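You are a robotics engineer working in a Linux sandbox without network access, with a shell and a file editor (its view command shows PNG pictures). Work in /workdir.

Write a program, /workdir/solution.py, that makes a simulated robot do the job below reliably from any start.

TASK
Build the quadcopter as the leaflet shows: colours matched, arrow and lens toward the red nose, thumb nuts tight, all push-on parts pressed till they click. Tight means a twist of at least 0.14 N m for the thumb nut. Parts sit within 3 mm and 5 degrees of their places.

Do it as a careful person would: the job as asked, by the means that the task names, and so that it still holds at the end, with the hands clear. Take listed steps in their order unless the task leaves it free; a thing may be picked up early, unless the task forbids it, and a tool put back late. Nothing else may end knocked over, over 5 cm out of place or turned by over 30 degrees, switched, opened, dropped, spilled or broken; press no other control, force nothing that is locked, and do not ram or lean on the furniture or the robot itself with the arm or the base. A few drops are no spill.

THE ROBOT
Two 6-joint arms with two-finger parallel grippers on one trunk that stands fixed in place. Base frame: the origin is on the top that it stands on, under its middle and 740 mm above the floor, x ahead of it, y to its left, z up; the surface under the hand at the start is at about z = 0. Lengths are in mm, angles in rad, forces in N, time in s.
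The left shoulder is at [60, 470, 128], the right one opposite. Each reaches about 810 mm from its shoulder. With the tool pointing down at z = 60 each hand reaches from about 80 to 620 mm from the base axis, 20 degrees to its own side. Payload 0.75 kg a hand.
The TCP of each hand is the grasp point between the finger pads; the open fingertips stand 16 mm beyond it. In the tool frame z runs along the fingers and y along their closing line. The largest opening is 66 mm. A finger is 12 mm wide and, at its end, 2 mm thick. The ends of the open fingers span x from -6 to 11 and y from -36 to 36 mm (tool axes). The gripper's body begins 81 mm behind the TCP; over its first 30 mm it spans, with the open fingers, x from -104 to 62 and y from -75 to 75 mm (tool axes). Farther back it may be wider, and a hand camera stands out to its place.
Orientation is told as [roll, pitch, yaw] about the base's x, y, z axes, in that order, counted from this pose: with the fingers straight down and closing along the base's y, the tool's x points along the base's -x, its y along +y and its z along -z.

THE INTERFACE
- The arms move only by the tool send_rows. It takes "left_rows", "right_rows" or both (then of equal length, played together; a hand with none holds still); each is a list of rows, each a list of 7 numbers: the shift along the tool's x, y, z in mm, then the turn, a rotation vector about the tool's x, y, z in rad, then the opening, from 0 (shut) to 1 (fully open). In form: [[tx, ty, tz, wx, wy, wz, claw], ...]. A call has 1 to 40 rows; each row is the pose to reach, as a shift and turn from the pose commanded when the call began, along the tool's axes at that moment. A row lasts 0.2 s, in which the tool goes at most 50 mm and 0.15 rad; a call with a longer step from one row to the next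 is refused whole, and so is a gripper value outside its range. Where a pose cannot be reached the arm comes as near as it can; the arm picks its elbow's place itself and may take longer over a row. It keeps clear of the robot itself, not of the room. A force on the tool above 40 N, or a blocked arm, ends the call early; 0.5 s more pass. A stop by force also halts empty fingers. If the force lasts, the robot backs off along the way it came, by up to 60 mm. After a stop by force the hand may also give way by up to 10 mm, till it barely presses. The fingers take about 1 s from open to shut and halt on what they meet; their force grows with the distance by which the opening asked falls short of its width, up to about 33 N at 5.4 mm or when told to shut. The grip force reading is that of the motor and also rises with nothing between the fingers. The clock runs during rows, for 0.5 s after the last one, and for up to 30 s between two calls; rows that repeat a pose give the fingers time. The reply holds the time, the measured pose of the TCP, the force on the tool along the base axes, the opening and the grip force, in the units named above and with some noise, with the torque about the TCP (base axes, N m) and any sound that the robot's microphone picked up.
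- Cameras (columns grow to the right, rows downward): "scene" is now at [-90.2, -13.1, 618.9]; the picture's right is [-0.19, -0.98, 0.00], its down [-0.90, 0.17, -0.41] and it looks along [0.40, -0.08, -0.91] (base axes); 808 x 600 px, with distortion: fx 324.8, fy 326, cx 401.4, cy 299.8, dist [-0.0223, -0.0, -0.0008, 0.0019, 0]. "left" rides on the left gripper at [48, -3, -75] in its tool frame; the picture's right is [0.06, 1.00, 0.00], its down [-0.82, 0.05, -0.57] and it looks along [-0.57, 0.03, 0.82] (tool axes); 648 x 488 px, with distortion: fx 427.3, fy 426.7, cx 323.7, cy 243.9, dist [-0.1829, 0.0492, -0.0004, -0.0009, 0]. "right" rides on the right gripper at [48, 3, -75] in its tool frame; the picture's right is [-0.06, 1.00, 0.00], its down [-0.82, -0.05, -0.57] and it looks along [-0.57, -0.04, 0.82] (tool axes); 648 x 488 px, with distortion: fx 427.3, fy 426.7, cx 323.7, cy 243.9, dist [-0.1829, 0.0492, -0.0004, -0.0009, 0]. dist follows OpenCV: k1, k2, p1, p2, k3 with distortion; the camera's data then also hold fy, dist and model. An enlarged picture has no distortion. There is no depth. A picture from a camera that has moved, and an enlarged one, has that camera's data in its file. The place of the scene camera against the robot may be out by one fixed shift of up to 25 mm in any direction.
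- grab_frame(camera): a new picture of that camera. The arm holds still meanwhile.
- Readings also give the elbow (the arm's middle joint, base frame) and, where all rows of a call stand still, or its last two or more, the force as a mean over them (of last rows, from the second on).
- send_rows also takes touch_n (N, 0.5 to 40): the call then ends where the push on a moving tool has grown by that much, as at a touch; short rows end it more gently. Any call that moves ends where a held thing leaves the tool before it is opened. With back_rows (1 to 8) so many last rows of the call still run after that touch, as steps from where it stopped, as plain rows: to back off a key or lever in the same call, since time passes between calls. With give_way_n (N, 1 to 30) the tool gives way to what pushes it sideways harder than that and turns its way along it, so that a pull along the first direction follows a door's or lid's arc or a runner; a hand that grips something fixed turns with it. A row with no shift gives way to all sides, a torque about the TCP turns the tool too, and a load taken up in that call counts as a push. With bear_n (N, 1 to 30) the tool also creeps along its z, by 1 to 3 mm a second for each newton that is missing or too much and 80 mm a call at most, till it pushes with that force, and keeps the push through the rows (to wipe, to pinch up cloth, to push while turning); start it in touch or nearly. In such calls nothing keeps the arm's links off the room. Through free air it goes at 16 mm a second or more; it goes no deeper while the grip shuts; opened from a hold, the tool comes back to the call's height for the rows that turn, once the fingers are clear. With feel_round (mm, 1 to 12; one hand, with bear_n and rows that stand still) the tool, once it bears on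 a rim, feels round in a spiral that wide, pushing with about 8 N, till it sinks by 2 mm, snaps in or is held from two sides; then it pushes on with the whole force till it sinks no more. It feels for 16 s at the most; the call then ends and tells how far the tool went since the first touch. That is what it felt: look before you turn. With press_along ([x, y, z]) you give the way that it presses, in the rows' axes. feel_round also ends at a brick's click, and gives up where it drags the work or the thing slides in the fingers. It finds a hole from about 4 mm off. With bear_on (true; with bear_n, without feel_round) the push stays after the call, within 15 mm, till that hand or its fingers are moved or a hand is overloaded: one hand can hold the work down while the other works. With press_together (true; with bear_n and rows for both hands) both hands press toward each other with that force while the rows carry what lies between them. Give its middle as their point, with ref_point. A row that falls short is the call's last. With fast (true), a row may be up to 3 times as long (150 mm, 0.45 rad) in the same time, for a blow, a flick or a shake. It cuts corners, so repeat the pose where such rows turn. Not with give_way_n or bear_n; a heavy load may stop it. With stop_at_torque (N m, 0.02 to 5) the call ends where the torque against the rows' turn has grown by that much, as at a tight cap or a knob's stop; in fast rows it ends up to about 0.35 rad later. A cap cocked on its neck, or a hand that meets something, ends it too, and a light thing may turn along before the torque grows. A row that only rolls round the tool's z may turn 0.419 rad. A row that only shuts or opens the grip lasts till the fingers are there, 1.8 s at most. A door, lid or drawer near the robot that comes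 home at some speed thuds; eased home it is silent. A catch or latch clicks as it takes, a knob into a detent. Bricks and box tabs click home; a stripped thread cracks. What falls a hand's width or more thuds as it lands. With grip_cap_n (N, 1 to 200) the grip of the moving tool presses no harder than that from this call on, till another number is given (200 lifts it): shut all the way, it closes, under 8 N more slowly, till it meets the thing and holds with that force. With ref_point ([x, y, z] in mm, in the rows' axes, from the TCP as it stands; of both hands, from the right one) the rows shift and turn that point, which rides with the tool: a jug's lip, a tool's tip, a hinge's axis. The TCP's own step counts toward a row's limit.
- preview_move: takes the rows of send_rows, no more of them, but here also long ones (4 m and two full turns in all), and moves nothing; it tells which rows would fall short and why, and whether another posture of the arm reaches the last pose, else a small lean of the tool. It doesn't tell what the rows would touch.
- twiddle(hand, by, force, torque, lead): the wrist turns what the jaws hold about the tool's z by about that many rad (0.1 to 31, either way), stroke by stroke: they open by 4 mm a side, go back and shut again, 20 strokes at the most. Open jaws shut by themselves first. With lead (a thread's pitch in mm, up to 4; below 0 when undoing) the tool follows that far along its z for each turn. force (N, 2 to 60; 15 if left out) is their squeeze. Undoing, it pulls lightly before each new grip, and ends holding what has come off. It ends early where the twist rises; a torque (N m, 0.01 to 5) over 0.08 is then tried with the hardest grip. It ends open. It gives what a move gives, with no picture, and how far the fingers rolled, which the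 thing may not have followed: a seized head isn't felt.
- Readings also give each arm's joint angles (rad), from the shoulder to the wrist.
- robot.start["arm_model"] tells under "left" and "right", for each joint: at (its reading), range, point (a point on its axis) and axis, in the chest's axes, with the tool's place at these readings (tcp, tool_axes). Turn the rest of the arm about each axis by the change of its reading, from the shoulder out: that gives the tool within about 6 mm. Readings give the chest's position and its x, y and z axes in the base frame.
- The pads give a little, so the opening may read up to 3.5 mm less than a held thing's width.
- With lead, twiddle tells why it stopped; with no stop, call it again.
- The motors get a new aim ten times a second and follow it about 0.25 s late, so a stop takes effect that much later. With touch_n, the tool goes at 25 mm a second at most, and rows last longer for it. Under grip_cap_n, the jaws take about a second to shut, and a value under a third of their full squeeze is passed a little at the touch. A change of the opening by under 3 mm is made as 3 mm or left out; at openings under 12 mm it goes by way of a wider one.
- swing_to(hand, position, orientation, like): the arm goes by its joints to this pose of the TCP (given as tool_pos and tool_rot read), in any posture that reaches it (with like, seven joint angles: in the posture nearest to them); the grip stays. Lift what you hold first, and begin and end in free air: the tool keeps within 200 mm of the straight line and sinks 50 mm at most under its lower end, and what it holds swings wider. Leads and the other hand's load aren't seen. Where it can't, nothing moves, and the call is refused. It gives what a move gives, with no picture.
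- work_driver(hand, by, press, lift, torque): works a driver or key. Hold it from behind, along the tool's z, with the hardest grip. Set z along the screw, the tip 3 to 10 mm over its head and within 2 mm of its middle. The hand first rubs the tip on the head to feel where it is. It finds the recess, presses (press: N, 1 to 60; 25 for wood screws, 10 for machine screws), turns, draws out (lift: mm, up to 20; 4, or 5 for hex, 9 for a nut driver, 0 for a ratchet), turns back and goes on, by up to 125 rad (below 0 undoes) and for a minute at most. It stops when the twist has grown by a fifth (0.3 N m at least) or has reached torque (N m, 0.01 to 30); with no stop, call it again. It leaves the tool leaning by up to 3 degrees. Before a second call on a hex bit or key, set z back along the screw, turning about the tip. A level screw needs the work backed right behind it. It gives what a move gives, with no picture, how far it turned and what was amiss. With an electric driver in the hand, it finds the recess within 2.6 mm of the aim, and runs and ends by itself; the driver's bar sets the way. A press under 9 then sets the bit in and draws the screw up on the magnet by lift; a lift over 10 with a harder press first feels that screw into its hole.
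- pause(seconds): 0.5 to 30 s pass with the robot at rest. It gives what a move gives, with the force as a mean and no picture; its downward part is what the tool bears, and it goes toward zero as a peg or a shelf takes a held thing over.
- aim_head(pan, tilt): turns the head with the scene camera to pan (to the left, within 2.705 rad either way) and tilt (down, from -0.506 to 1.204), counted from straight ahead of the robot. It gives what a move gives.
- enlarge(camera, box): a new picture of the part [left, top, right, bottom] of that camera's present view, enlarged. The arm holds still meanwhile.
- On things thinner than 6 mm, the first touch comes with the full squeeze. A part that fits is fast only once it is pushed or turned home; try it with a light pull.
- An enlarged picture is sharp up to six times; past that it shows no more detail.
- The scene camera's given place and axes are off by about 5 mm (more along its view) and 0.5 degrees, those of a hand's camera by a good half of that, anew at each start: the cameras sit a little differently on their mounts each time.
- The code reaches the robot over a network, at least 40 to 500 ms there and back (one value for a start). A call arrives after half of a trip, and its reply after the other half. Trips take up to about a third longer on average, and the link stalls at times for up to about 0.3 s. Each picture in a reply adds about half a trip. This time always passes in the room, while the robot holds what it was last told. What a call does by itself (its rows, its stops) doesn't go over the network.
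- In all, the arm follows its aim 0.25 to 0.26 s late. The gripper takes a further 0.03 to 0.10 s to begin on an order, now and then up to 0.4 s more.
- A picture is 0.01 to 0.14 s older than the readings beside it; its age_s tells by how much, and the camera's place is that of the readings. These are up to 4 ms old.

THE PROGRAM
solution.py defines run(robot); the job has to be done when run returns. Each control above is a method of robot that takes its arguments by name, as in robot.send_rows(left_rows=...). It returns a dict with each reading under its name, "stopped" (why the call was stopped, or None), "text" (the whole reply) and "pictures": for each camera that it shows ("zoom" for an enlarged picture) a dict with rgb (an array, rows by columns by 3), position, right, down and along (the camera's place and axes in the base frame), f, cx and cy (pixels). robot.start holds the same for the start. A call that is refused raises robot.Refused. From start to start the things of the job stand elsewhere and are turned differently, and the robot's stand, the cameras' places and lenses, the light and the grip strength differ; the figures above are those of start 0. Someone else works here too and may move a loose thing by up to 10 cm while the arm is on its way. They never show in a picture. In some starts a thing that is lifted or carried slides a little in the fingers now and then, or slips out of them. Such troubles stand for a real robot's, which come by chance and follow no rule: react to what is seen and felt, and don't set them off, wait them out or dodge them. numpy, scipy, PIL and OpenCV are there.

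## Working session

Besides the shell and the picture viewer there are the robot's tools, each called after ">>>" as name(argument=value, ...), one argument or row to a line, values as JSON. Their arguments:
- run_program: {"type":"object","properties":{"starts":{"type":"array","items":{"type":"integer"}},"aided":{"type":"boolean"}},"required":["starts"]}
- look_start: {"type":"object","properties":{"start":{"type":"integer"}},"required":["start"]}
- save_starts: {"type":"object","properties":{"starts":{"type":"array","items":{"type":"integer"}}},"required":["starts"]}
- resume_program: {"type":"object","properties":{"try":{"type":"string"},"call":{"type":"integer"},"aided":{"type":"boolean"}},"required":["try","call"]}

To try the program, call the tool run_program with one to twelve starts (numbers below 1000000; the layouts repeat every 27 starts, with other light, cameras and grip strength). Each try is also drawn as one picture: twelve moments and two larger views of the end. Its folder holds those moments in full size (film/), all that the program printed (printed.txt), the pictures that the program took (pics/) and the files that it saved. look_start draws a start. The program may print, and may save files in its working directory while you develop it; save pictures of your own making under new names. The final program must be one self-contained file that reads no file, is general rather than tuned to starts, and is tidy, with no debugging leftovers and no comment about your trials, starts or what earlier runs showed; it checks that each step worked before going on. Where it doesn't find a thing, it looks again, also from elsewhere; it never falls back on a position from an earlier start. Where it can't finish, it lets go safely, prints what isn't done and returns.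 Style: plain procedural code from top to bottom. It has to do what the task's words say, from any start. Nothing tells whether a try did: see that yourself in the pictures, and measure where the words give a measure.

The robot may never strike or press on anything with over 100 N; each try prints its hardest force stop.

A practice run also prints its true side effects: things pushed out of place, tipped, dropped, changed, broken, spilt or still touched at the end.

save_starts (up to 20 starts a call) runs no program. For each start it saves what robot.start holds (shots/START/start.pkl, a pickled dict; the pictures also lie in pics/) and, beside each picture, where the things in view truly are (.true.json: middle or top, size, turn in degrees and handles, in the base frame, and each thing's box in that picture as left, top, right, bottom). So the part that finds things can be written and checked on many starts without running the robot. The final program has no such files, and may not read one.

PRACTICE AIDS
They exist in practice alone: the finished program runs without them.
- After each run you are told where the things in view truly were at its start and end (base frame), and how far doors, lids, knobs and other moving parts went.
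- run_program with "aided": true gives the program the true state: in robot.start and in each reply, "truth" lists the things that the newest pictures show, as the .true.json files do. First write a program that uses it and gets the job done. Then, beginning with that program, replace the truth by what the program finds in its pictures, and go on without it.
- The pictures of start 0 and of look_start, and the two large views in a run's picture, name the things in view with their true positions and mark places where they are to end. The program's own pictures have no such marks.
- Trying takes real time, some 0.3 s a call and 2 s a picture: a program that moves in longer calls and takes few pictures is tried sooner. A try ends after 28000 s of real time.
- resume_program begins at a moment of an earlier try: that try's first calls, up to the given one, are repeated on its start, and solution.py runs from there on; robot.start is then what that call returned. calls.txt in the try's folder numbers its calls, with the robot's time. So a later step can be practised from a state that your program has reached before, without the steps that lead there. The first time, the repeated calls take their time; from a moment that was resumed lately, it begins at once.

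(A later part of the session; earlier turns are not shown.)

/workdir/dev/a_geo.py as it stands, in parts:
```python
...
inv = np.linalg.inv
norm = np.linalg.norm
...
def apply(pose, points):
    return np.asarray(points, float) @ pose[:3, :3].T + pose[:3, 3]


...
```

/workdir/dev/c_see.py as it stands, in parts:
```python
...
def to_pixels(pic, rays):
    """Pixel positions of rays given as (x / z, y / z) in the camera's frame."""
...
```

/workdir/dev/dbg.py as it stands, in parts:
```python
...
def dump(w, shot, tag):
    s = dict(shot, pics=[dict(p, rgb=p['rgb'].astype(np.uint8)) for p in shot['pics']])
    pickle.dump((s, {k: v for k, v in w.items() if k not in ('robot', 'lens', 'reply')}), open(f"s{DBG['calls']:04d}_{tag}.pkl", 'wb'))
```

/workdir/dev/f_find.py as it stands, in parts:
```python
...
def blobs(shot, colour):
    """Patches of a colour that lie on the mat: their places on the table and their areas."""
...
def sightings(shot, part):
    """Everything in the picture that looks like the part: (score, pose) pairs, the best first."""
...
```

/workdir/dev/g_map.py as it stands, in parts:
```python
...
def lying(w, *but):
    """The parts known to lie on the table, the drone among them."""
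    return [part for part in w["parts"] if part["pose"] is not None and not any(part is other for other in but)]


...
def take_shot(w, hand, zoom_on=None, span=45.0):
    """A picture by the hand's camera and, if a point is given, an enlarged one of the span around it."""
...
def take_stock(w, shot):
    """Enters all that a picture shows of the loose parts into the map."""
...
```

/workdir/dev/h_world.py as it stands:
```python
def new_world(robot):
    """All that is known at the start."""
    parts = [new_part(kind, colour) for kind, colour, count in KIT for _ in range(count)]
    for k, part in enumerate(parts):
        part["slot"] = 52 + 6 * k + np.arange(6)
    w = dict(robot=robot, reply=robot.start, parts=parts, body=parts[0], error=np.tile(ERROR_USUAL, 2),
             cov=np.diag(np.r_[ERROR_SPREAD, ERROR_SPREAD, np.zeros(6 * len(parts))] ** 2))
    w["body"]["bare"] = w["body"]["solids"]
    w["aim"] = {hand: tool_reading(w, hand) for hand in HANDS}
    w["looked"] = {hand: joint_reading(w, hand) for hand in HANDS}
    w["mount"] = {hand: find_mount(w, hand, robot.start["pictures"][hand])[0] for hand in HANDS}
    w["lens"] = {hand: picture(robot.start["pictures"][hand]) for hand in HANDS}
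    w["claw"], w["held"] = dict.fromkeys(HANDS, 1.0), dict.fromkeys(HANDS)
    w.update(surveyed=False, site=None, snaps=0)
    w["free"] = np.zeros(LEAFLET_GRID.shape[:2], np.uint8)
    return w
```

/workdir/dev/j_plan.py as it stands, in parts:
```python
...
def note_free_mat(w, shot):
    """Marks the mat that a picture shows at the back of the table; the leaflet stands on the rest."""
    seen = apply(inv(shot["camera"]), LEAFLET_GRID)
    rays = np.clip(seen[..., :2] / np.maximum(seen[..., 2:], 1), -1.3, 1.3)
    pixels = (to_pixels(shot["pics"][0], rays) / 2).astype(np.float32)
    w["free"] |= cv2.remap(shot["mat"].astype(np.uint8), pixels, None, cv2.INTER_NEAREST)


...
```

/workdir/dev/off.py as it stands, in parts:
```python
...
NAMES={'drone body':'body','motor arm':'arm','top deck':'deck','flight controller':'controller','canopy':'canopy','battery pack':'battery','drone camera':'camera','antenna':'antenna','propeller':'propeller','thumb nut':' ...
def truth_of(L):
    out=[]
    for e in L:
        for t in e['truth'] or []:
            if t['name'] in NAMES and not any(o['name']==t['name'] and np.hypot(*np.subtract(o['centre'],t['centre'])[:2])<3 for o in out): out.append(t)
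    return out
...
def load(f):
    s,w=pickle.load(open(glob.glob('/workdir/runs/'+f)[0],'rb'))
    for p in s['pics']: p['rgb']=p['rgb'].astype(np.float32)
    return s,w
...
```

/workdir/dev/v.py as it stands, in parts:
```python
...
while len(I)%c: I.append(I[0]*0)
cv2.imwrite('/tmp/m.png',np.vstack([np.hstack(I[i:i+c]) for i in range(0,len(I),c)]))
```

>>> run_program(
  starts=[28,29,30,31,32,33,35,36,38,39,41,42],
  aided=true,
)

```text
start 28: the program ran to its end; ended at 46 s after 30 calls; force stops 0; side effects: none; picture: runs/044_start28/film.png
truly, at the start (base frame, mm): drone body middle [352.0, -26.0, 15.0], turned -50.0 degrees; motor arm middle [79.0, 130.0, 19.0], turned 115.0 degrees; motor arm middle [104.0, 274.0, 19.0], turned 86.0 degrees; motor arm middle [234.0, 259.0, 19.0], turned 62.0 degrees; motor arm middle [345.0, 328.0, 19.0], turned 56.0 degrees; top deck middle [284.0, 494.0, 7.0], turned -38.0 degrees; flight controller middle [196.0, -76.0, 7.0], turned -46.0 degrees; canopy middle [305.0, 102.0, 12.0], turned 135.0 degrees; battery pack middle [220.0, -264.0, 13.0], turned -51.0 degrees; drone camera middle [220.0, -188.0, 11.0], turned -21.0 degrees; antenna middle [304.0, 178.0, 8.0], turned -121.0 degrees; propeller middle [360.0, -151.0, 9.0], turned 156.0 degrees; propeller middle [383.0, -439.0, 9.0], turned 142.0 degrees; propeller middle [498.0, -220.0, 9.0], turned -175.0 degrees; propeller middle [494.0, -328.0, 9.0], turned -160.0 degrees; thumb nut middle [386.0, -308.0, 7.0], turned 164.0 degrees
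truly, at the end (base frame, mm): drone body middle [352.0, -26.0, 15.0], turned -50.0 degrees; motor arm middle [79.0, 130.0, 19.0], turned 115.0 degrees; motor arm middle [104.0, 274.0, 19.0], turned 86.0 degrees; motor arm middle [234.0, 259.0, 19.0], turned 62.0 degrees; motor arm middle [345.0, 328.0, 19.0], turned 56.0 degrees; top deck middle [284.0, 494.0, 7.0], turned -38.0 degrees; flight controller middle [196.0, -76.0, 7.0], turned -46.0 degrees; canopy middle [305.0, 102.0, 12.0], turned 135.0 degrees; battery pack middle [220.0, -264.0, 13.0], turned -51.0 degrees; drone camera middle [220.0, -188.0, 11.0], turned -21.0 degrees; propeller middle [360.0, -151.0, 9.0], turned 156.0 degrees; propeller middle [383.0, -439.0, 9.0], turned 142.0 degrees; propeller middle [498.0, -220.0, 9.0], turned -175.0 degrees; propeller middle [494.0, -328.0, 9.0], turned -160.0 degrees; thumb nut middle [65.0, -237.0, 7.0], turned 57.0 degrees; thumb nut middle [386.0, -308.0, 7.0], turned 164.0 degrees

start 29: the program ran to its end; ended at 47 s after 29 calls; force stops 0; side effects: none; picture: runs/044_start29/film.png
truly, at the start (base frame, mm): drone body middle [241.0, 65.0, 15.0], turned 85.0 degrees; motor arm middle [187.0, 228.0, 19.0], turned 56.0 degrees; motor arm middle [260.0, 350.0, 19.0], turned 94.0 degrees; motor arm middle [386.0, 152.0, 19.0], turned 118.0 degrees; motor arm middle [373.0, 395.0, 19.0], turned 106.0 degrees; top deck middle [526.0, 269.0, 7.0], turned -78.0 degrees; flight controller middle [440.0, -226.0, 7.0], turned 171.0 degrees; canopy middle [495.0, -159.0, 12.0], turned 60.0 degrees; battery pack middle [282.0, -355.0, 13.0], turned 117.0 degrees; drone camera middle [217.0, -310.0, 11.0], turned -178.0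 degrees; antenna middle [276.0, 226.0, 8.0], turned 139.0 degrees; propeller middle [417.0, -98.0, 9.0], turned -102.0 degrees; propeller middle [484.0, -390.0, 9.0], turned 3.0 degrees; propeller middle [471.0, 7.0, 9.0], turned 140.0 degrees; propeller middle [300.0, -161.0, 9.0], turned -70.0 degrees; thumb nut middle [320.0, -36.0, 7.0], turned 15.0 degrees
truly, at the end (base frame, mm): drone body middle [241.0, 65.0, 15.0], turned 85.0 degrees; motor arm middle [187.0, 228.0, 19.0], turned 56.0 degrees; motor arm middle [260.0, 350.0, 19.0], turned 94.0 degrees; motor arm middle [386.0, 152.0, 19.0], turned 118.0 degrees; motor arm middle [373.0, 395.0, 19.0], turned 106.0 degrees; top deck middle [526.0, 269.0, 7.0], turned -78.0 degrees; flight controller middle [440.0, -226.0, 7.0], turned 171.0 degrees; canopy middle [495.0, -159.0, 12.0], turned 60.0 degrees; battery pack middle [282.0, -355.0, 13.0], turned 117.0 degrees; drone camera middle [217.0, -310.0, 11.0], turned -178.0 degrees; antenna middle [276.0, 226.0, 8.0], turned 139.0 degrees; propeller middle [417.0, -98.0, 9.0], turned -102.0 degrees; propeller middle [484.0, -390.0, 9.0], turned 3.0 degrees; propeller middle [471.0, 7.0, 9.0], turned 140.0 degrees; propeller middle [300.0, -161.0, 9.0], turned -70.0 degrees; thumb nut middle [320.0, -36.0, 7.0], turned 15.0 degrees

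start 30: the program ran to its end; ended at 48 s after 30 calls; force stops 0; side effects: none; picture: runs/044_start30/film.png
truly, at the start (base frame, mm): drone body middle [225.0, 38.0, 15.0], turned 42.0 degrees; motor arm middle [202.0, 180.0, 19.0], turned 113.0 degrees; motor arm middle [229.0, 308.0, 19.0], turned 89.0 degrees; motor arm middle [290.0, 207.0, 19.0], turned 72.0 degrees; motor arm middle [324.0, 371.0, 19.0], turned 93.0 degrees; top deck middle [438.0, 190.0, 7.0], turned -147.0 degrees; flight controller middle [489.0, -46.0, 7.0], turned 134.0 degrees; canopy middle [352.0, -90.0, 12.0], turned -158.0 degrees; battery pack middle [398.0, -353.0, 13.0], turned 134.0 degrees; drone camera middle [103.0, -320.0, 11.0], turned 43.0 degrees; antenna middle [498.0, 314.0, 8.0], turned -171.0 degrees; propeller middle [393.0, -264.0, 9.0], turned 124.0 degrees; propeller middle [270.0, -360.0, 9.0], turned -36.0 degrees; propeller middle [398.0, -468.0, 9.0], turned -75.0 degrees; propeller middle [171.0, -149.0, 9.0], turned -36.0 degrees; thumb nut middle [341.0, 28.0, 7.0], turned -51.0 degrees
truly, at the end (base frame, mm): drone body middle [225.0, 38.0, 15.0], turned 42.0 degrees; motor arm middle [202.0, 180.0, 19.0], turned 113.0 degrees; motor arm middle [229.0, 308.0, 19.0], turned 89.0 degrees; motor arm middle [290.0, 207.0, 19.0], turned 72.0 degrees; motor arm middle [324.0, 371.0, 19.0], turned 93.0 degrees; top deck middle [438.0, 190.0, 7.0], turned -147.0 degrees; flight controller middle [489.0, -46.0, 7.0], turned 134.0 degrees; canopy middle [352.0, -90.0, 12.0], turned -158.0 degrees; battery pack middle [398.0, -353.0, 13.0], turned 134.0 degrees; drone camera middle [103.0, -320.0, 11.0], turned 43.0 degrees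; antenna middle [498.0, 314.0, 8.0], turned -171.0 degrees; propeller middle [393.0, -264.0, 9.0], turned 124.0 degrees; propeller middle [270.0, -360.0, 9.0], turned -36.0 degrees; propeller middle [398.0, -468.0, 9.0], turned -75.0 degrees; propeller middle [171.0, -149.0, 9.0], turned -36.0 degrees; thumb nut middle [284.0, -133.0, 7.0], turned 174.0 degrees

start 31: the program ran to its end; ended at 50 s after 30 calls; force stops 0; side effects: none; picture: runs/044_start31/film.png
truly, at the start (base frame, mm): drone body middle [435.0, -99.0, 15.0], turned -33.0 degrees; motor arm middle [153.0, 71.0, 19.0], turned 100.0 degrees; motor arm middle [245.0, 214.0, 19.0], turned 88.0 degrees; motor arm middle [308.0, 98.0, 19.0], turned 87.0 degrees; motor arm middle [347.0, 314.0, 19.0], turned 68.0 degrees; top deck middle [432.0, 123.0, 7.0], turned 148.0 degrees; flight controller middle [314.0, -174.0, 7.0], turned 61.0 degrees; canopy middle [472.0, -307.0, 12.0], turned -77.0 degrees; battery pack middle [198.0, -320.0, 13.0], turned 73.0 degrees; drone camera middle [317.0, -434.0, 11.0], turned -8.0 degrees; propeller middle [543.0, -314.0, 9.0], turned 115.0 degrees; propeller middle [278.0, -38.0, 9.0], turned 97.0 degrees; propeller middle [466.0, -533.0, 9.0], turned 3.0 degrees; thumb nut middle [249.0, 46.0, 7.0], turned -25.0 degrees; quadcopter leaflet middle [641.0, -33.0, 133.0], turned -89.0 degrees
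truly, at the end (base frame, mm): drone body middle [435.0, -99.0, 15.0], turned -33.0 degrees; motor arm middle [153.0, 71.0, 19.0], turned 100.0 degrees; motor arm middle [245.0, 214.0, 19.0], turned 88.0 degrees; motor arm middle [308.0, 98.0, 19.0], turned 87.0 degrees; motor arm middle [347.0, 314.0, 19.0], turned 68.0 degrees; top deck middle [432.0, 123.0, 7.0], turned 148.0 degrees; flight controller middle [314.0, -174.0, 7.0], turned 61.0 degrees; canopy middle [472.0, -307.0, 12.0], turned -77.0 degrees; battery pack middle [198.0, -320.0, 13.0], turned 73.0 degrees; drone camera middle [317.0, -434.0, 11.0], turned -8.0 degrees; antenna middle [585.0, 270.0, 8.0], turned 155.0 degrees; propeller middle [199.0, -132.0, 9.0], turned 30.0 degrees; propeller middle [543.0, -314.0, 9.0], turned 115.0 degrees; propeller middle [278.0, -38.0, 9.0], turned 97.0 degrees; propeller middle [466.0, -533.0, 9.0], turned 3.0 degrees; thumb nut middle [113.0, -106.0, 7.0], turned 84.0 degrees

start 32: the program ran to its end; ended at 48 s after 30 calls; force stops 0; side effects: none; picture: runs/044_start32/film.png
truly, at the start (base frame, mm): drone body middle [237.0, -91.0, 15.0], turned 45.0 degrees; motor arm middle [141.0, 107.0, 19.0], turned 118.0 degrees; motor arm middle [105.0, 271.0, 19.0], turned 51.0 degrees; motor arm middle [210.0, 221.0, 19.0], turned 93.0 degrees; motor arm middle [328.0, 345.0, 19.0], turned 123.0 degrees; top deck middle [396.0, 145.0, 7.0], turned 137.0 degrees; flight controller middle [400.0, -2.0, 7.0], turned -59.0 degrees; canopy middle [307.0, -502.0, 12.0], turned 0.0 degrees; battery pack middle [243.0, -403.0, 13.0], turned 128.0 degrees; drone camera middle [178.0, -398.0, 11.0], turned -6.0 degrees; antenna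 middle [211.0, 80.0, 8.0], turned 128.0 degrees; propeller middle [429.0, -238.0, 9.0], turned -31.0 degrees; propeller middle [496.0, -340.0, 9.0], turned 105.0 degrees; propeller middle [215.0, -317.0, 9.0], turned 31.0 degrees; propeller middle [397.0, -128.0, 9.0], turned -151.0 degrees; thumb nut middle [335.0, -232.0, 7.0], turned -135.0 degrees
truly, at the end (base frame, mm): drone body middle [237.0, -91.0, 15.0], turned 45.0 degrees; motor arm middle [141.0, 107.0, 19.0], turned 118.0 degrees; motor arm middle [105.0, 271.0, 19.0], turned 51.0 degrees; motor arm middle [210.0, 221.0, 19.0], turned 93.0 degrees; motor arm middle [328.0, 345.0, 19.0], turned 123.0 degrees; top deck middle [396.0, 145.0, 7.0], turned 137.0 degrees; flight controller middle [400.0, -2.0, 7.0], turned -59.0 degrees; canopy middle [307.0, -502.0, 12.0], turned 0.0 degrees; battery pack middle [243.0, -403.0, 13.0], turned 128.0 degrees; drone camera middle [178.0, -398.0, 11.0], turned -6.0 degrees; antenna middle [211.0, 80.0, 8.0], turned 128.0 degrees; propeller middle [429.0, -238.0, 9.0], turned -31.0 degrees; propeller middle [496.0, -340.0, 9.0], turned 105.0 degrees; propeller middle [215.0, -317.0, 9.0], turned 31.0 degrees; propeller middle [397.0, -128.0, 9.0], turned -151.0 degrees; thumb nut middle [456.0, -475.0, 7.0], turned 42.0 degrees

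start 33: the program ran to its end; ended at 51 s after 30 calls; force stops 0; side effects: none; picture: runs/044_start33/film.png
truly, at the start (base frame, mm): drone body middle [212.0, 16.0, 15.0], turned -85.0 degrees; motor arm middle [233.0, 154.0, 19.0], turned 109.0 degrees; motor arm middle [233.0, 271.0, 19.0], turned 72.0 degrees; motor arm middle [424.0, 152.0, 19.0], turned 57.0 degrees; motor arm middle [292.0, 193.0, 19.0], turned 87.0 degrees; top deck middle [462.0, 294.0, 7.0], turned -74.0 degrees; flight controller middle [370.0, 10.0, 7.0], turned 137.0 degrees; canopy middle [411.0, -189.0, 12.0], turned -28.0 degrees; battery pack middle [128.0, -91.0, 13.0], turned -59.0 degrees; drone camera middle [273.0, -497.0, 11.0], turned -66.0 degrees; propeller middle [215.0, -313.0, 9.0], turned 119.0 degrees; propeller middle [283.0, -170.0, 9.0], turned -122.0 degrees; propeller middle [315.0, -305.0, 9.0], turned 63.0 degrees; propeller middle [423.0, -548.0, 9.0], turned -36.0 degrees; thumb nut middle [312.0, -43.0, 7.0], turned 44.0 degrees; thumb nut middle [462.0, -117.0, 7.0], turned 58.0 degrees
truly, at the end (base frame, mm): drone body middle [212.0, 16.0, 15.0], turned -85.0 degrees; motor arm middle [233.0, 154.0, 19.0], turned 109.0 degrees; motor arm middle [233.0, 271.0, 19.0], turned 72.0 degrees; motor arm middle [424.0, 152.0, 19.0], turned 57.0 degrees; motor arm middle [292.0, 193.0, 19.0], turned 87.0 degrees; top deck middle [462.0, 294.0, 7.0], turned -74.0 degrees; flight controller middle [370.0, 10.0, 7.0], turned 137.0 degrees; canopy middle [411.0, -189.0, 12.0], turned -28.0 degrees; battery pack middle [128.0, -91.0, 13.0], turned -59.0 degrees; drone camera middle [273.0, -497.0, 11.0], turned -66.0 degrees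; antenna middle [152.0, 147.0, 8.0], turned -19.0 degrees; propeller middle [215.0, -313.0, 9.0], turned 119.0 degrees; propeller middle [283.0, -170.0, 9.0], turned -122.0 degrees; propeller middle [315.0, -305.0, 9.0], turned 63.0 degrees; propeller middle [423.0, -548.0, 9.0], turned -36.0 degrees; thumb nut middle [312.0, -43.0, 7.0], turned 44.0 degrees

start 35: the program ran to its end; ended at 47 s after 30 calls; force stops 0; side effects: none; picture: runs/044_start35/film.png
truly, at the start (base frame, mm): drone body middle [189.0, 25.0, 15.0], turned -93.0 degrees; motor arm middle [177.0, 257.0, 19.0], turned 84.0 degrees; motor arm middle [199.0, 407.0, 19.0], turned 98.0 degrees; motor arm middle [455.0, 222.0, 19.0], turned 50.0 degrees; motor arm middle [269.0, 420.0, 19.0], turned 99.0 degrees; top deck middle [525.0, 410.0, 7.0], turned -6.0 degrees; flight controller middle [474.0, 112.0, 7.0], turned -173.0 degrees; canopy middle [465.0, -127.0, 12.0], turned 131.0 degrees; battery pack middle [425.0, -448.0, 13.0], turned 92.0 degrees; drone camera middle [279.0, -310.0, 11.0], turned 38.0 degrees; antenna middle [258.0, 155.0, 8.0], turned -2.0 degrees; propeller middle [425.0, -37.0, 9.0], turned 130.0 degrees; propeller middle [215.0, -125.0, 9.0], turned 128.0 degrees; propeller middle [309.0, -218.0, 9.0], turned 119.0 degrees; propeller middle [398.0, -322.0, 9.0], turned -50.0 degrees; thumb nut middle [587.0, -278.0, 7.0], turned 103.0 degrees
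truly, at the end (base frame, mm): drone body middle [189.0, 25.0, 15.0], turned -93.0 degrees; motor arm middle [177.0, 257.0, 19.0], turned 84.0 degrees; motor arm middle [199.0, 407.0, 19.0], turned 98.0 degrees; motor arm middle [455.0, 222.0, 19.0], turned 50.0 degrees; motor arm middle [269.0, 420.0, 19.0], turned 99.0 degrees; top deck middle [525.0, 410.0, 7.0], turned -6.0 degrees; flight controller middle [474.0, 112.0, 7.0], turned -173.0 degrees; canopy middle [465.0, -127.0, 12.0], turned 131.0 degrees; battery pack middle [425.0, -448.0, 13.0], turned 92.0 degrees; drone camera middle [279.0, -310.0, 11.0], turned 38.0 degrees; antenna middle [258.0, 155.0, 8.0], turned -2.0 degrees; propeller middle [425.0, -37.0, 9.0], turned 130.0 degrees; propeller middle [215.0, -125.0, 9.0], turned 128.0 degrees; propeller middle [309.0, -218.0, 9.0], turned 119.0 degrees; propeller middle [398.0, -322.0, 9.0], turned -50.0 degrees; thumb nut middle [587.0, -278.0, 7.0], turned 103.0 degrees

start 36: the program ran to its end; ended at 47 s after 29 calls; force stops 0; side effects: none; picture: runs/044_start36/film.png
truly, at the start (base frame, mm): drone body middle [332.0, 91.0, 15.0], turned -95.0 degrees; motor arm middle [183.0, 265.0, 19.0], turned 109.0 degrees; motor arm middle [217.0, 373.0, 19.0], turned 87.0 degrees; motor arm middle [316.0, 237.0, 19.0], turned 104.0 degrees; motor arm middle [291.0, 392.0, 19.0], turned 85.0 degrees; top deck middle [424.0, 288.0, 7.0], turned -161.0 degrees; flight controller middle [373.0, -32.0, 7.0], turned 170.0 degrees; canopy middle [519.0, -396.0, 12.0], turned -75.0 degrees; battery pack middle [346.0, -321.0, 13.0], turned 126.0 degrees; drone camera middle [305.0, -104.0, 11.0], turned -120.0 degrees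; propeller middle [213.0, -282.0, 9.0], turned 80.0 degrees; propeller middle [427.0, -115.0, 9.0], turned -101.0 degrees; propeller middle [283.0, -422.0, 9.0], turned 77.0 degrees; propeller middle [493.0, -244.0, 9.0], turned -95.0 degrees; thumb nut middle [469.0, 95.0, 7.0], turned 38.0 degrees; thumb nut middle [452.0, -275.0, 7.0], turned 158.0 degrees
truly, at the end (base frame, mm): drone body middle [332.0, 91.0, 15.0], turned -95.0 degrees; motor arm middle [183.0, 265.0, 19.0], turned 109.0 degrees; motor arm middle [217.0, 373.0, 19.0], turned 87.0 degrees; motor arm middle [316.0, 237.0, 19.0], turned 104.0 degrees; motor arm middle [291.0, 392.0, 19.0], turned 85.0 degrees; top deck middle [424.0, 288.0, 7.0], turned -161.0 degrees; flight controller middle [373.0, -32.0, 7.0], turned 170.0 degrees; canopy middle [519.0, -396.0, 12.0], turned -75.0 degrees; battery pack middle [346.0, -321.0, 13.0], turned 126.0 degrees; drone camera middle [305.0, -104.0, 11.0], turned -120.0 degrees; antenna middle [107.0, 79.0, 8.0], turned -144.0 degrees; propeller middle [213.0, -282.0, 9.0], turned 80.0 degrees; propeller middle [427.0, -115.0, 9.0], turned -101.0 degrees; propeller middle [283.0, -422.0, 9.0], turned 77.0 degrees; propeller middle [493.0, -244.0, 9.0], turned -95.0 degrees; thumb nut middle [469.0, 95.0, 7.0], turned 38.0 degrees

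start 38: the program ran to its end; ended at 51 s after 30 calls; force stops 0; side effects: none; picture: runs/044_start38/film.png
truly, at the start (base frame, mm): drone body middle [330.0, 53.0, 15.0], turned -8.0 degrees; motor arm middle [252.0, 207.0, 19.0], turned 61.0 degrees; motor arm middle [261.0, 336.0, 19.0], turned 89.0 degrees; motor arm middle [321.0, 246.0, 19.0], turned 88.0 degrees; motor arm middle [308.0, 373.0, 19.0], turned 93.0 degrees; top deck middle [489.0, 295.0, 7.0], turned 94.0 degrees; flight controller middle [415.0, -397.0, 7.0], turned 18.0 degrees; canopy middle [326.0, -61.0, 12.0], turned -101.0 degrees; battery pack middle [408.0, -108.0, 13.0], turned -49.0 degrees; drone camera middle [217.0, -98.0, 11.0], turned -17.0 degrees; antenna middle [249.0, 508.0, 8.0], turned -33.0 degrees; propeller middle [288.0, -185.0, 9.0], turned 176.0 degrees; propeller middle [405.0, -287.0, 9.0], turned 45.0 degrees; propeller middle [547.0, -335.0, 9.0], turned -55.0 degrees; propeller middle [491.0, -454.0, 9.0], turned 61.0 degrees; thumb nut middle [202.0, 39.0, 7.0], turned 1.0 degrees
truly, at the end (base frame, mm): drone body middle [330.0, 53.0, 15.0], turned -8.0 degrees; motor arm middle [252.0, 207.0, 19.0], turned 61.0 degrees; motor arm middle [261.0, 336.0, 19.0], turned 89.0 degrees; motor arm middle [321.0, 246.0, 19.0], turned 88.0 degrees; motor arm middle [308.0, 373.0, 19.0], turned 93.0 degrees; top deck middle [489.0, 295.0, 7.0], turned 94.0 degrees; flight controller middle [415.0, -397.0, 7.0], turned 18.0 degrees; canopy middle [326.0, -61.0, 12.0], turned -101.0 degrees; battery pack middle [408.0, -108.0, 13.0], turned -49.0 degrees; drone camera middle [217.0, -98.0, 11.0], turned -17.0 degrees; antenna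 middle [249.0, 508.0, 8.0], turned -33.0 degrees; propeller middle [288.0, -185.0, 9.0], turned 176.0 degrees; propeller middle [405.0, -287.0, 9.0], turned 45.0 degrees; propeller middle [547.0, -335.0, 9.0], turned -55.0 degrees; propeller middle [491.0, -454.0, 9.0], turned 61.0 degrees; thumb nut middle [202.0, 39.0, 7.0], turned 1.0 degrees

start 39: the program ran to its end; ended at 50 s after 30 calls; force stops 0; side effects: none; picture: runs/044_start39/film.png
truly, at the start (base frame, mm): drone body middle [298.0, -19.0, 15.0], turned -4.0 degrees; motor arm middle [231.0, 262.0, 19.0], turned 76.0 degrees; motor arm middle [261.0, 378.0, 19.0], turned 95.0 degrees; motor arm middle [342.0, 220.0, 19.0], turned 108.0 degrees; motor arm middle [348.0, 383.0, 19.0], turned 83.0 degrees; top deck middle [481.0, 304.0, 7.0], turned -84.0 degrees; flight controller middle [270.0, 177.0, 7.0], turned 121.0 degrees; canopy middle [450.0, -213.0, 12.0], turned -56.0 degrees; battery pack middle [158.0, -308.0, 13.0], turned 179.0 degrees; drone camera middle [281.0, -277.0, 11.0], turned 120.0 degrees; antenna middle [297.0, 482.0, 8.0], turned 162.0 degrees; propeller middle [418.0, 14.0, 9.0], turned -106.0 degrees; propeller middle [415.0, -367.0, 9.0], turned 177.0 degrees; propeller middle [321.0, -147.0, 9.0], turned -49.0 degrees; propeller middle [510.0, -373.0, 9.0], turned 66.0 degrees; thumb nut middle [161.0, -365.0, 7.0], turned 23.0 degrees
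truly, at the end (base frame, mm): drone body middle [298.0, -19.0, 15.0], turned -4.0 degrees; motor arm middle [231.0, 262.0, 19.0], turned 76.0 degrees; motor arm middle [261.0, 378.0, 19.0], turned 95.0 degrees; motor arm middle [342.0, 220.0, 19.0], turned 108.0 degrees; motor arm middle [348.0, 383.0, 19.0], turned 83.0 degrees; top deck middle [481.0, 304.0, 7.0], turned -84.0 degrees; flight controller middle [270.0, 177.0, 7.0], turned 121.0 degrees; canopy middle [450.0, -213.0, 12.0], turned -56.0 degrees; battery pack middle [158.0, -308.0, 13.0], turned 179.0 degrees; drone camera middle [281.0, -277.0, 11.0], turned 120.0 degrees; antenna middle [297.0, 482.0, 8.0], turned 162.0 degrees; propeller middle [418.0, 14.0, 9.0], turned -106.0 degrees; propeller middle [415.0, -367.0, 9.0], turned 177.0 degrees; propeller middle [321.0, -147.0, 9.0], turned -49.0 degrees; propeller middle [510.0, -373.0, 9.0], turned 66.0 degrees; thumb nut middle [161.0, -365.0, 7.0], turned 23.0 degrees

start 41: the program ran to its end; ended at 47 s after 30 calls; force stops 0; side effects: none; picture: runs/044_start41/film.png
truly, at the start (base frame, mm): drone body middle [304.0, -41.0, 15.0], turned 10.0 degrees; motor arm middle [167.0, 207.0, 19.0], turned 99.0 degrees; motor arm middle [168.0, 342.0, 19.0], turned 53.0 degrees; motor arm middle [326.0, 216.0, 19.0], turned 117.0 degrees; motor arm middle [270.0, 377.0, 19.0], turned 88.0 degrees; top deck middle [389.0, 378.0, 7.0], turned -8.0 degrees; flight controller middle [154.0, 124.0, 7.0], turned -131.0 degrees; canopy middle [135.0, 31.0, 12.0], turned 179.0 degrees; battery pack middle [144.0, -222.0, 13.0], turned -87.0 degrees; drone camera middle [487.0, -179.0, 11.0], turned 125.0 degrees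; propeller middle [146.0, -87.0, 9.0], turned -113.0 degrees; propeller middle [272.0, -244.0, 9.0], turned 33.0 degrees; propeller middle [445.0, -5.0, 9.0], turned -141.0 degrees; propeller middle [647.0, -303.0, 9.0], turned 49.0 degrees; thumb nut middle [488.0, 151.0, 7.0], turned 155.0 degrees; thumb nut middle [251.0, -371.0, 7.0], turned -113.0 degrees
truly, at the end (base frame, mm): drone body middle [304.0, -41.0, 15.0], turned 10.0 degrees; motor arm middle [167.0, 207.0, 19.0], turned 99.0 degrees; motor arm middle [168.0, 342.0, 19.0], turned 53.0 degrees; motor arm middle [326.0, 216.0, 19.0], turned 117.0 degrees; motor arm middle [270.0, 377.0, 19.0], turned 88.0 degrees; top deck middle [389.0, 378.0, 7.0], turned -8.0 degrees; flight controller middle [154.0, 124.0, 7.0], turned -131.0 degrees; canopy middle [135.0, 31.0, 12.0], turned 179.0 degrees; battery pack middle [144.0, -222.0, 13.0], turned -87.0 degrees; drone camera middle [487.0, -179.0, 11.0], turned 125.0 degrees; antenna middle [281.0, 454.0, 8.0], turned 98.0 degrees; propeller middle [146.0, -87.0, 9.0], turned -113.0 degrees; propeller middle [272.0, -244.0, 9.0], turned 33.0 degrees; propeller middle [445.0, -5.0, 9.0], turned -141.0 degrees; propeller middle [647.0, -303.0, 9.0], turned 49.0 degrees; thumb nut middle [488.0, 151.0, 7.0], turned 155.0 degrees

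start 42: the program ran to its end; ended at 53 s after 30 calls; force stops 0; side effects: none; picture: runs/044_start42/film.png
truly, at the start (base frame, mm): drone body middle [131.0, -94.0, 15.0], turned -109.0 degrees; motor arm middle [202.0, 263.0, 19.0], turned 126.0 degrees; motor arm middle [220.0, 380.0, 19.0], turned 71.0 degrees; motor arm middle [293.0, 241.0, 19.0], turned 101.0 degrees; motor arm middle [295.0, 400.0, 19.0], turned 86.0 degrees; top deck middle [460.0, 355.0, 7.0], turned -168.0 degrees; flight controller middle [256.0, 51.0, 7.0], turned 178.0 degrees; canopy middle [415.0, -113.0, 12.0], turned -41.0 degrees; battery pack middle [184.0, 13.0, 13.0], turned 128.0 degrees; drone camera middle [268.0, -105.0, 11.0], turned 64.0 degrees; propeller middle [402.0, 1.0, 9.0], turned -180.0 degrees; propeller middle [322.0, -500.0, 9.0], turned -165.0 degrees; propeller middle [262.0, -442.0, 9.0], turned -163.0 degrees; thumb nut middle [296.0, -205.0, 7.0], turned -8.0 degrees; thumb nut middle [396.0, -284.0, 7.0], turned -110.0 degrees; thumb nut middle [489.0, -197.0, 7.0], turned 90.0 degrees
truly, at the end (base frame, mm): drone body middle [131.0, -94.0, 15.0], turned -109.0 degrees; motor arm middle [202.0, 263.0, 19.0], turned 126.0 degrees; motor arm middle [220.0, 380.0, 19.0], turned 71.0 degrees; motor arm middle [293.0, 241.0, 19.0], turned 101.0 degrees; motor arm middle [295.0, 400.0, 19.0], turned 86.0 degrees; top deck middle [460.0, 355.0, 7.0], turned -168.0 degrees; flight controller middle [256.0, 51.0, 7.0], turned 178.0 degrees; canopy middle [415.0, -113.0, 12.0], turned -41.0 degrees; battery pack middle [184.0, 13.0, 13.0], turned 128.0 degrees; drone camera middle [268.0, -105.0, 11.0], turned 64.0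 degrees; propeller middle [322.0, -500.0, 9.0], turned -165.0 degrees; propeller middle [337.0, 116.0, 9.0], turned 30.0 degrees; propeller middle [262.0, -442.0, 9.0], turned -163.0 degrees; thumb nut middle [257.0, -274.0, 7.0], turned 63.0 degrees; thumb nut middle [489.0, -197.0, 7.0], turned 90.0 degrees
```

```bash
cd /workdir/dev; ls -d ../runs/*/log.pkl | wc -l; ls -d ../runs/012*/log.pkl; cat > sv3.py <<'E'
from off import *
import off, sys
off.say=lambda *a: None
class Fake:
    def grab_frame(s,camera): return dict(pictures={camera:s.e['pic']})
def work(f):
    L=pickle.load(open(f,'rb')); R=Fake(); R.start=dict(L[0]['r'],pictures={e['cam']:e['pic'] for e in L[:2]})
    w=new_world(R); TR=truth_of(L); t0=time.time()
    for e in L[2:]:
        if e.get('tag','survey')=='survey':
            R.e=e; w['reply']=e['r']; s=take_shot(w,e['cam']); take_stock(w,s); note_free_mat(w,s)
    E=[]
    for t in TR:
        c=[apply(p['pose'],p['middle'])[:2]-t['centre'][:2] for p in lying(w) if p['kind']==NAMES[t['name']]]
        E.append(min(c,key=norm) if c else [99,99])
    n=f.split('/')[-2]
    pickle.dump({k:v for k,v in w.items() if k not in('robot',)},open(f'/tmp/w_{n}.pkl','wb'))
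    m=lambda k:[round(p['merit'],2) for p in w['parts'] if p['kind']==k]
    return f"{n} {len(TR)} lost {[p['kind'] for p in w['parts'] if p['pose'] is None]} err {np.max(norm(E,axis=1)):.0f} nuts {m('nut')} ant {m('antenna')} t {time.time()-t0:.0f}"
if __name__=='__main__':
    from multiprocessing import Pool
    cv2.setNumThreads(1)
    print('\n'.join(Pool(2).map(work,sorted(f for a in sys.argv[1:] for f in glob.glob(a)))))
E
python sv3.py '../runs/044*/log.pkl' '../runs/012*/log.pkl'
```

```text
24
../runs/012_start0/log.pkl
../runs/012_start1/log.pkl
../runs/012_start2/log.pkl
../runs/012_start3/log.pkl
../runs/012_start4/log.pkl
../runs/012_start7/log.pkl
012_start0 16 lost [] err 5 nuts [0.73, 0.67, 0.74, 0.63] ant [0.92] t 14
012_start1 16 lost [] err 6 nuts [0.69, 0.59, 0.6, 0.54] ant [0.88] t 13
012_start2 17 lost [] err 5 nuts [0.5, 0.74, 0.57, 0.71] ant [0.79] t 12
012_start3 19 lost [] err 4 nuts [0.63, 0.64, 0.62, 0.49] ant [0.82] t 13
012_start4 16 lost [] err 6 nuts [0.67, 0.57, 0.68, 0.6] ant [0.74] t 12
012_start7 19 lost [] err 4 nuts [0.62, 0.64, 0.63, 0.61] ant [0.78] t 12
044_start28 19 lost [] err 7 nuts [0.57, 0.63, 0.52, 0.62] ant [0.94] t 13
044_start29 16 lost [] err 5 nuts [0.54, 0.7, 0.65, 0.64] ant [0.76] t 12
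044_start30 19 lost [] err 4 nuts [0.62, 0.66, 0.67, 0.62] ant [0.78] t 12
044_start31 19 lost [] err 7 nuts [0.7, 0.72, 0.65, 0.69] ant [0.72] t 13
044_start32 18 lost [] err 12 nuts [0.73, 0.67, 0.67, 0.62] ant [0.77] t 12
044_start33 17 lost [] err 2 nuts [0.49, 0.65, 0.61, 0.65] ant [0.88] t 12
044_start35 16 lost [] err 6 nuts [0.63, 0.62, 0.55, 0.47] ant [0.89] t 12
044_start36 19 lost [] err 4 nuts [0.73, 0.48, 0.74, 0.77] ant [0.74] t 12
044_start38 16 lost [] err 8 nuts [0.48, 0.66, 0.54, 0.58] ant [0.79] t 12
044_start39 16 lost [] err 10 nuts [0.46, 0.67, 0.57, 0.54] ant [0.91] t 12
044_start41 18 lost ['antenna'] err 140 nuts [0.5, 0.64, 0.71, 0.65] ant [0.0] t 13
044_start42 19 lost [] err 7 nuts [0.69, 0.63, 0.67, 0.68] ant [0.84] t 12
```

```bash
cd /workdir/dev; cat > /tmp/t.py <<'E'
exec(open('/workdir/dev/sv3.py').read().split("def work")[0].replace("from off import *","exec(open('/workdir/dev/off.py').read())").replace("import off, sys","").replace("off.say=lambda *a: None",""))
L=pickle.load(open('/workdir/runs/044_start41/log.pkl','rb')); R=Fake(); R.start=dict(L[0]['r'],pictures={e['cam']:e['pic'] for e in L[:2]})
w=new_world(R); ant=[p for p in w['parts'] if p['kind']=='antenna'][0]; ims=[]
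for e in L[2:8]:
    R.e=e; w['reply']=e['r']; s=take_shot(w,e['cam'])
    p=apply(inv(s['camera']),[281,454,8]); u=to_pixels(s['pics'][0],p[:2]/p[2])
    print(u,[(b[0][:2],round(b[1])) for b in blobs(s,'black') if norm(b[0][:2]-(281,454))<80],[(round(a,2),b[:2,3]) for a,b in sightings(s,ant)])
    ims.append(cv2.resize(e['pic']['rgb'][:,:,::-1],None,fx=.66,fy=.66,interpolation=cv2.INTER_AREA))
cv2.imwrite('/tmp/m.png',np.vstack([np.hstack(ims[:3]),np.hstack(ims[3:])]))
E
python /tmp/t.py
```

```text
[286.48 452.12] [(array([288.57, 426.16]), 1525)] [(0.4, array([670.5 , 311.21])), (0.32, array([665.41, 330.61])), (0.2, array([327.33, 275.96])), (0.14, array([415.56, 450.52])), (0.14, array([653.14, 658.55]))]
[133.63 425.64] [(array([268.87, 419.26]), 1431)] [(0.35, array([308.9 , 225.17])), (0.23, array([164.18, 219.31])), (0.15, array([499.04, 186.89])), (0.13, array([176.33, 142.99])), (0.08, array([450.03,  85.75])), (0.03, array([ 487.89, -116.02]))]
[  8.76 482.32] [] [(0.33, array([ 280.72, -219.73])), (0.29, array([135.64,  61.01])), (0.28, array([147.18, 227.56])), (0.25, array([ 164.25, -186.67])), (0.22, array([438.79,  34.28])), (0.19, array([470.33, 194.9 ])), (0.09, array([147.28, 138.25])), (0.04, array([510.27, 129.74]))]
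[  0.34 387.59] [] [(0.4, array([280.63,  51.36])), (0.38, array([173.14, 380.33])), (0.32, array([164.04,  81.3 ])), (0.25, array([326.42, 253.99])), (0.24, array([150.09, 154.64])), (0.21, array([178.25, 236.6 ]))]
[140.43 238.77] [(array([262.28, 406.62]), 381)] [(0.25, array([335.95, 250.66])), (0.24, array([265.76, 407.68])), (0.17, array([168.01, 224.49]))]
[316.31 261.3 ] [(array([276.14, 438.4 ]), 1813)] [(0.21, array([488.09, 208.06])), (0.04, array([175.28, 276.46]))]
```

View /tmp/m.png

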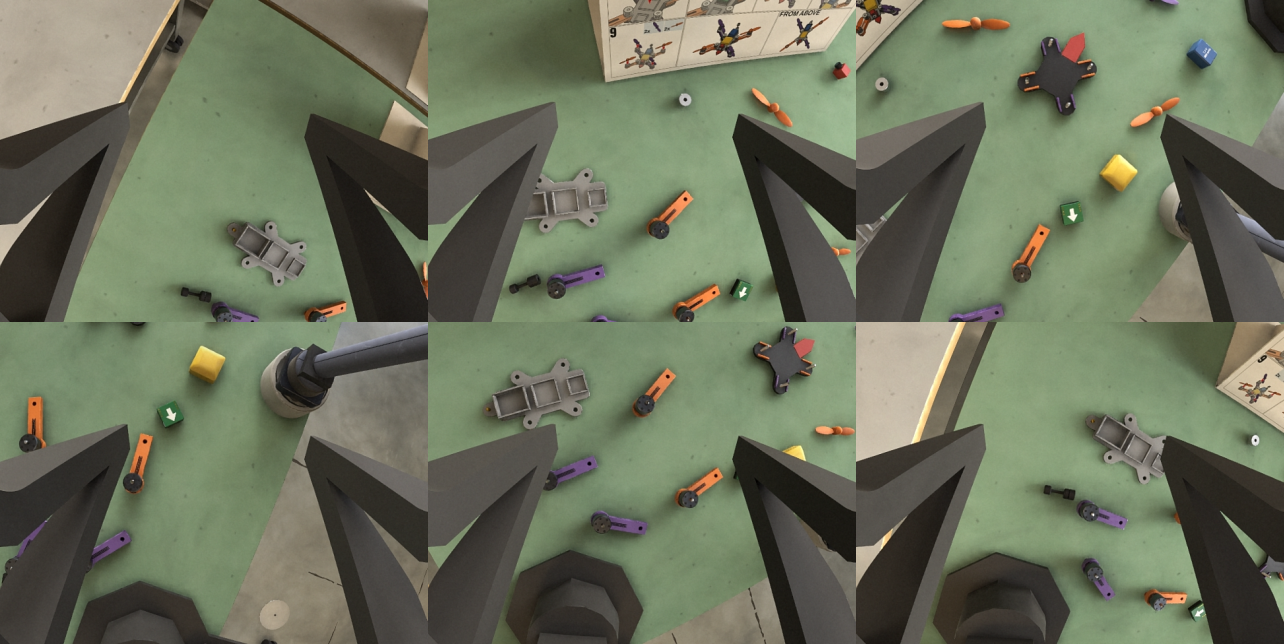

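```bash
cd /workdir/runs; grep -E "^\[(89[0-9]|90[0-9]|91[0-9])\]" 043_start12/dbg.txt | cut -c1-260 | head -14; sed -n '912,914p' 043_start12/calls.txt | cut -c1-300; echo; grep -E "=====" 043_start9/dbg.txt | cut -c1-140; grep -E "^\[86[0-5]\]" 043_start9/dbg.txt | cut -c1-420; cat 043_start9/printed.txt | tail -5
```

```text
[891]   observe body 0.35 [-0.24 -0.25 -0.29 -0.08  0.07 -0.08]
[891] drone turned -0.08 nut 0.59 [ 0.25 -1.43  2.17]
[898] send_rows TEXT stopped in row 14 (right hand): the torque grew by the amount asked; the commanded pose is now the measured one ['stopped in row 14 (right hand): the torque grew by the amount asked; the commanded pose is now the measured one']
[899]       twist 0.01 0.1 j6 0.9 tip z 6.53
[900]       twist 0.23 0.41 j6 0.97 tip z 5.83
[901]       twist 0.25 0.46 j6 1.06 tip z 5.54
[902] STROKE 7 twist 0.32
[908]   observe body 0.54 [-0.37 -2.7  -0.7  -0.65 -0.11  1.26]
[908] CHECK nut True q 0.6 off seat [-0.05  0.01 -0.15 -0.44  2.01 -0.84]
[908] CHECKPOINT nut2 cpu 67 real 723
[908] ===== fetch nut 3 5.2 right lean 0.0 [ 168.13 -362.95    6.51]
[912]   match nut [(0.39, -2)]
[912]   observe nut 0.6 [-0.36  1.98  0.53  0.56  1.1   4.34]
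[912]   observe battery 0.99 [ 0.07  1.41  1.24 -0.18 -0.02  0.05]
912 1311.8 s enlarge
913 1313.4 s send_rows
914 1315.4 s send_rows

[30] ===== carry body 0.0 left [330.45  92.    14.52] [246.  15.]
[60] ===== fetch purple arm 0 2.9 left lean 20.05 [289.08 394.81  19.5 ]
[108] ===== fetch orange arm 1 2.9 left lean 20.05 [314.62 238.91  19.52]
[160] ===== fetch purple arm 2 3.9 left lean 0.0 [215.23 375.38  19.46]
[209] ===== fetch orange arm 3 4.7 left lean 9.74 [181.14 266.2   19.45]
[258] ===== fetch deck None 3.0 left lean 20.05 [422.41 289.83   7.02]
[306] ===== fetch nut 0 1.3 left lean 0.0 [467.67  96.47   6.48]
[429] ===== carry controller 1.9 left [371.29 -32.51   6.67] [390. 160.]
[457] ===== fetch nut 1 1.1 right lean 0.0 [ 250.33 -122.68    6.53]
[664] ===== fetch nut 2 0.7 right lean 0.0 [ 391.99 -267.62    6.54]
[862] ===== carry antenna 33.7 left [104.48  79.86   7.67] [110. 160.]
[865] ===== carry antenna 33.8 left [104.48  79.86   7.67] [110. 160.]
[867] ===== carry antenna 33.8 left [104.48  79.86   7.67] [110. 160.]
[869] ===== carry antenna 33.8 left [104.48  79.86   7.67] [110. 160.]
[870] ===== carry antenna 34.0 right [104.48  79.86   7.67] [110. 160.]
[874] ===== carry antenna 34.2 right [104.48  79.86   7.67] [210. 180.]
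[876] ===== carry antenna 34.6 right [104.48  79.86   7.67] [190. 240.]
[877] ===== carry antenna 34.7 right [104.48  79.86   7.67] [110. 160.]
[878] ===== carry antenna 35.7 left [104.48  79.86   7.67] [110. 160.]
[862]   observe body 0.32 [-8.57  3.4   1.24 -0.5   0.23 12.21]
[862] CHECK nut True q 0.56 off seat [ 0.56 -1.    0.73 -0.9   0.73  0.05]
[862] CHECKPOINT nut2 cpu 57 real 688
[862] ===== carry antenna 33.7 left [104.48  79.86   7.67] [110. 160.]
[865] send_rows TEXT stopped in row 3 (left hand): the arm was blocked; the commanded pose is now the measured one ["left hand out of reach, approached as far as the arm can: row 2 (row 2: the arm would meet the robot's body; short by 14.0 mm and 0.035 rad)", 'the left forearm leant on something, up to 23 N', 'stopped in row 3 (left hand): the arm was blocked; the commanded pose is now the measured one']
[865]    STOP left [93.1, 51.0, 151.8] [0.042, -0.785, 0.736] [-0.5, -9.0, 2.2] [1.696, 0.639, 0.0, 1.066, -0.503, 2.053, 2.356] rows 6
[865] SETBACK nut 3 the left arm's move was cut short
[865] CHECKPOINT setback cpu 58 real 691
[865] ===== carry antenna 33.8 left [104.48  79.86   7.67] [110. 160.]
nut: the right arm's move was cut short
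nut: the right arm's move was cut short
nut: the right arm's move was cut short
nut: the left arm's move was cut short
Not done: nut, controller, canopy, battery, camera, antenna, propeller, propeller, propeller, propeller
```

```bash
cd /workdir/runs; python - <<'E'
import glob,re,numpy as np
for f in sorted(glob.glob('04[0-3]*/dbg.txt'))+sorted(glob.glob('03*/dbg.txt')):
    for l in open(f):
        m=re.match(r'\[(\d+)\] grip (.*) q (\S+) (\d+) change \[(.*)\] open (\S+)',l)
        if m:
            v=np.array(m[5].split(),float)
            if np.linalg.norm(v[:3])>2.2 or np.linalg.norm(v[3:])>5 or float(m[3])<.35: print(f[:11],l.strip()[:120])
        if 'slipped' in l or 'left the tool' in l or 'thud' in l: print(f[:11],l.strip()[:160])
E
```

```text
040_start7/ [1336] grip camera q 0.87 1 change [ 0.68 -0.01  4.22 -0.09  2.8   0.07] open 18.7
043_start11 [1080] grip camera q 0.61 1 change [-1.31 -0.01  3.69  0.02 -2.42 -0.03] open 18.7
043_start11 [1195] grip battery q 0.61 15 change [-0.56 -0.64  3.87 -0.28  0.41  0.2 ] open 28.8
043_start11 [1199] grip battery q 0.48 1 change [-2.13 -0.24 -0.6   0.21 -4.18  0.13] open 28.8
043_start11 [1235] grip battery q 0.57 15 change [ 2.84  0.12 -0.4  -0.15  1.19  0.06] open 28.8
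043_start11 [1360] grip antenna q 0.27 15 change [ 0.22 -0.28  0.23  0.38  0.24  0.  ] open 12.6
043_start14 [227] grip purple arm q 0.8 1 change [ 0.79  0.13  3.24 -0.21 12.36 -0.21] open 16.7
030_start0/ [479] send_rows TEXT stopped in row 7 (right hand): the held thing left the tool; the commanded pose is now the measured one ['stopped in row 7 (right hand): th
```

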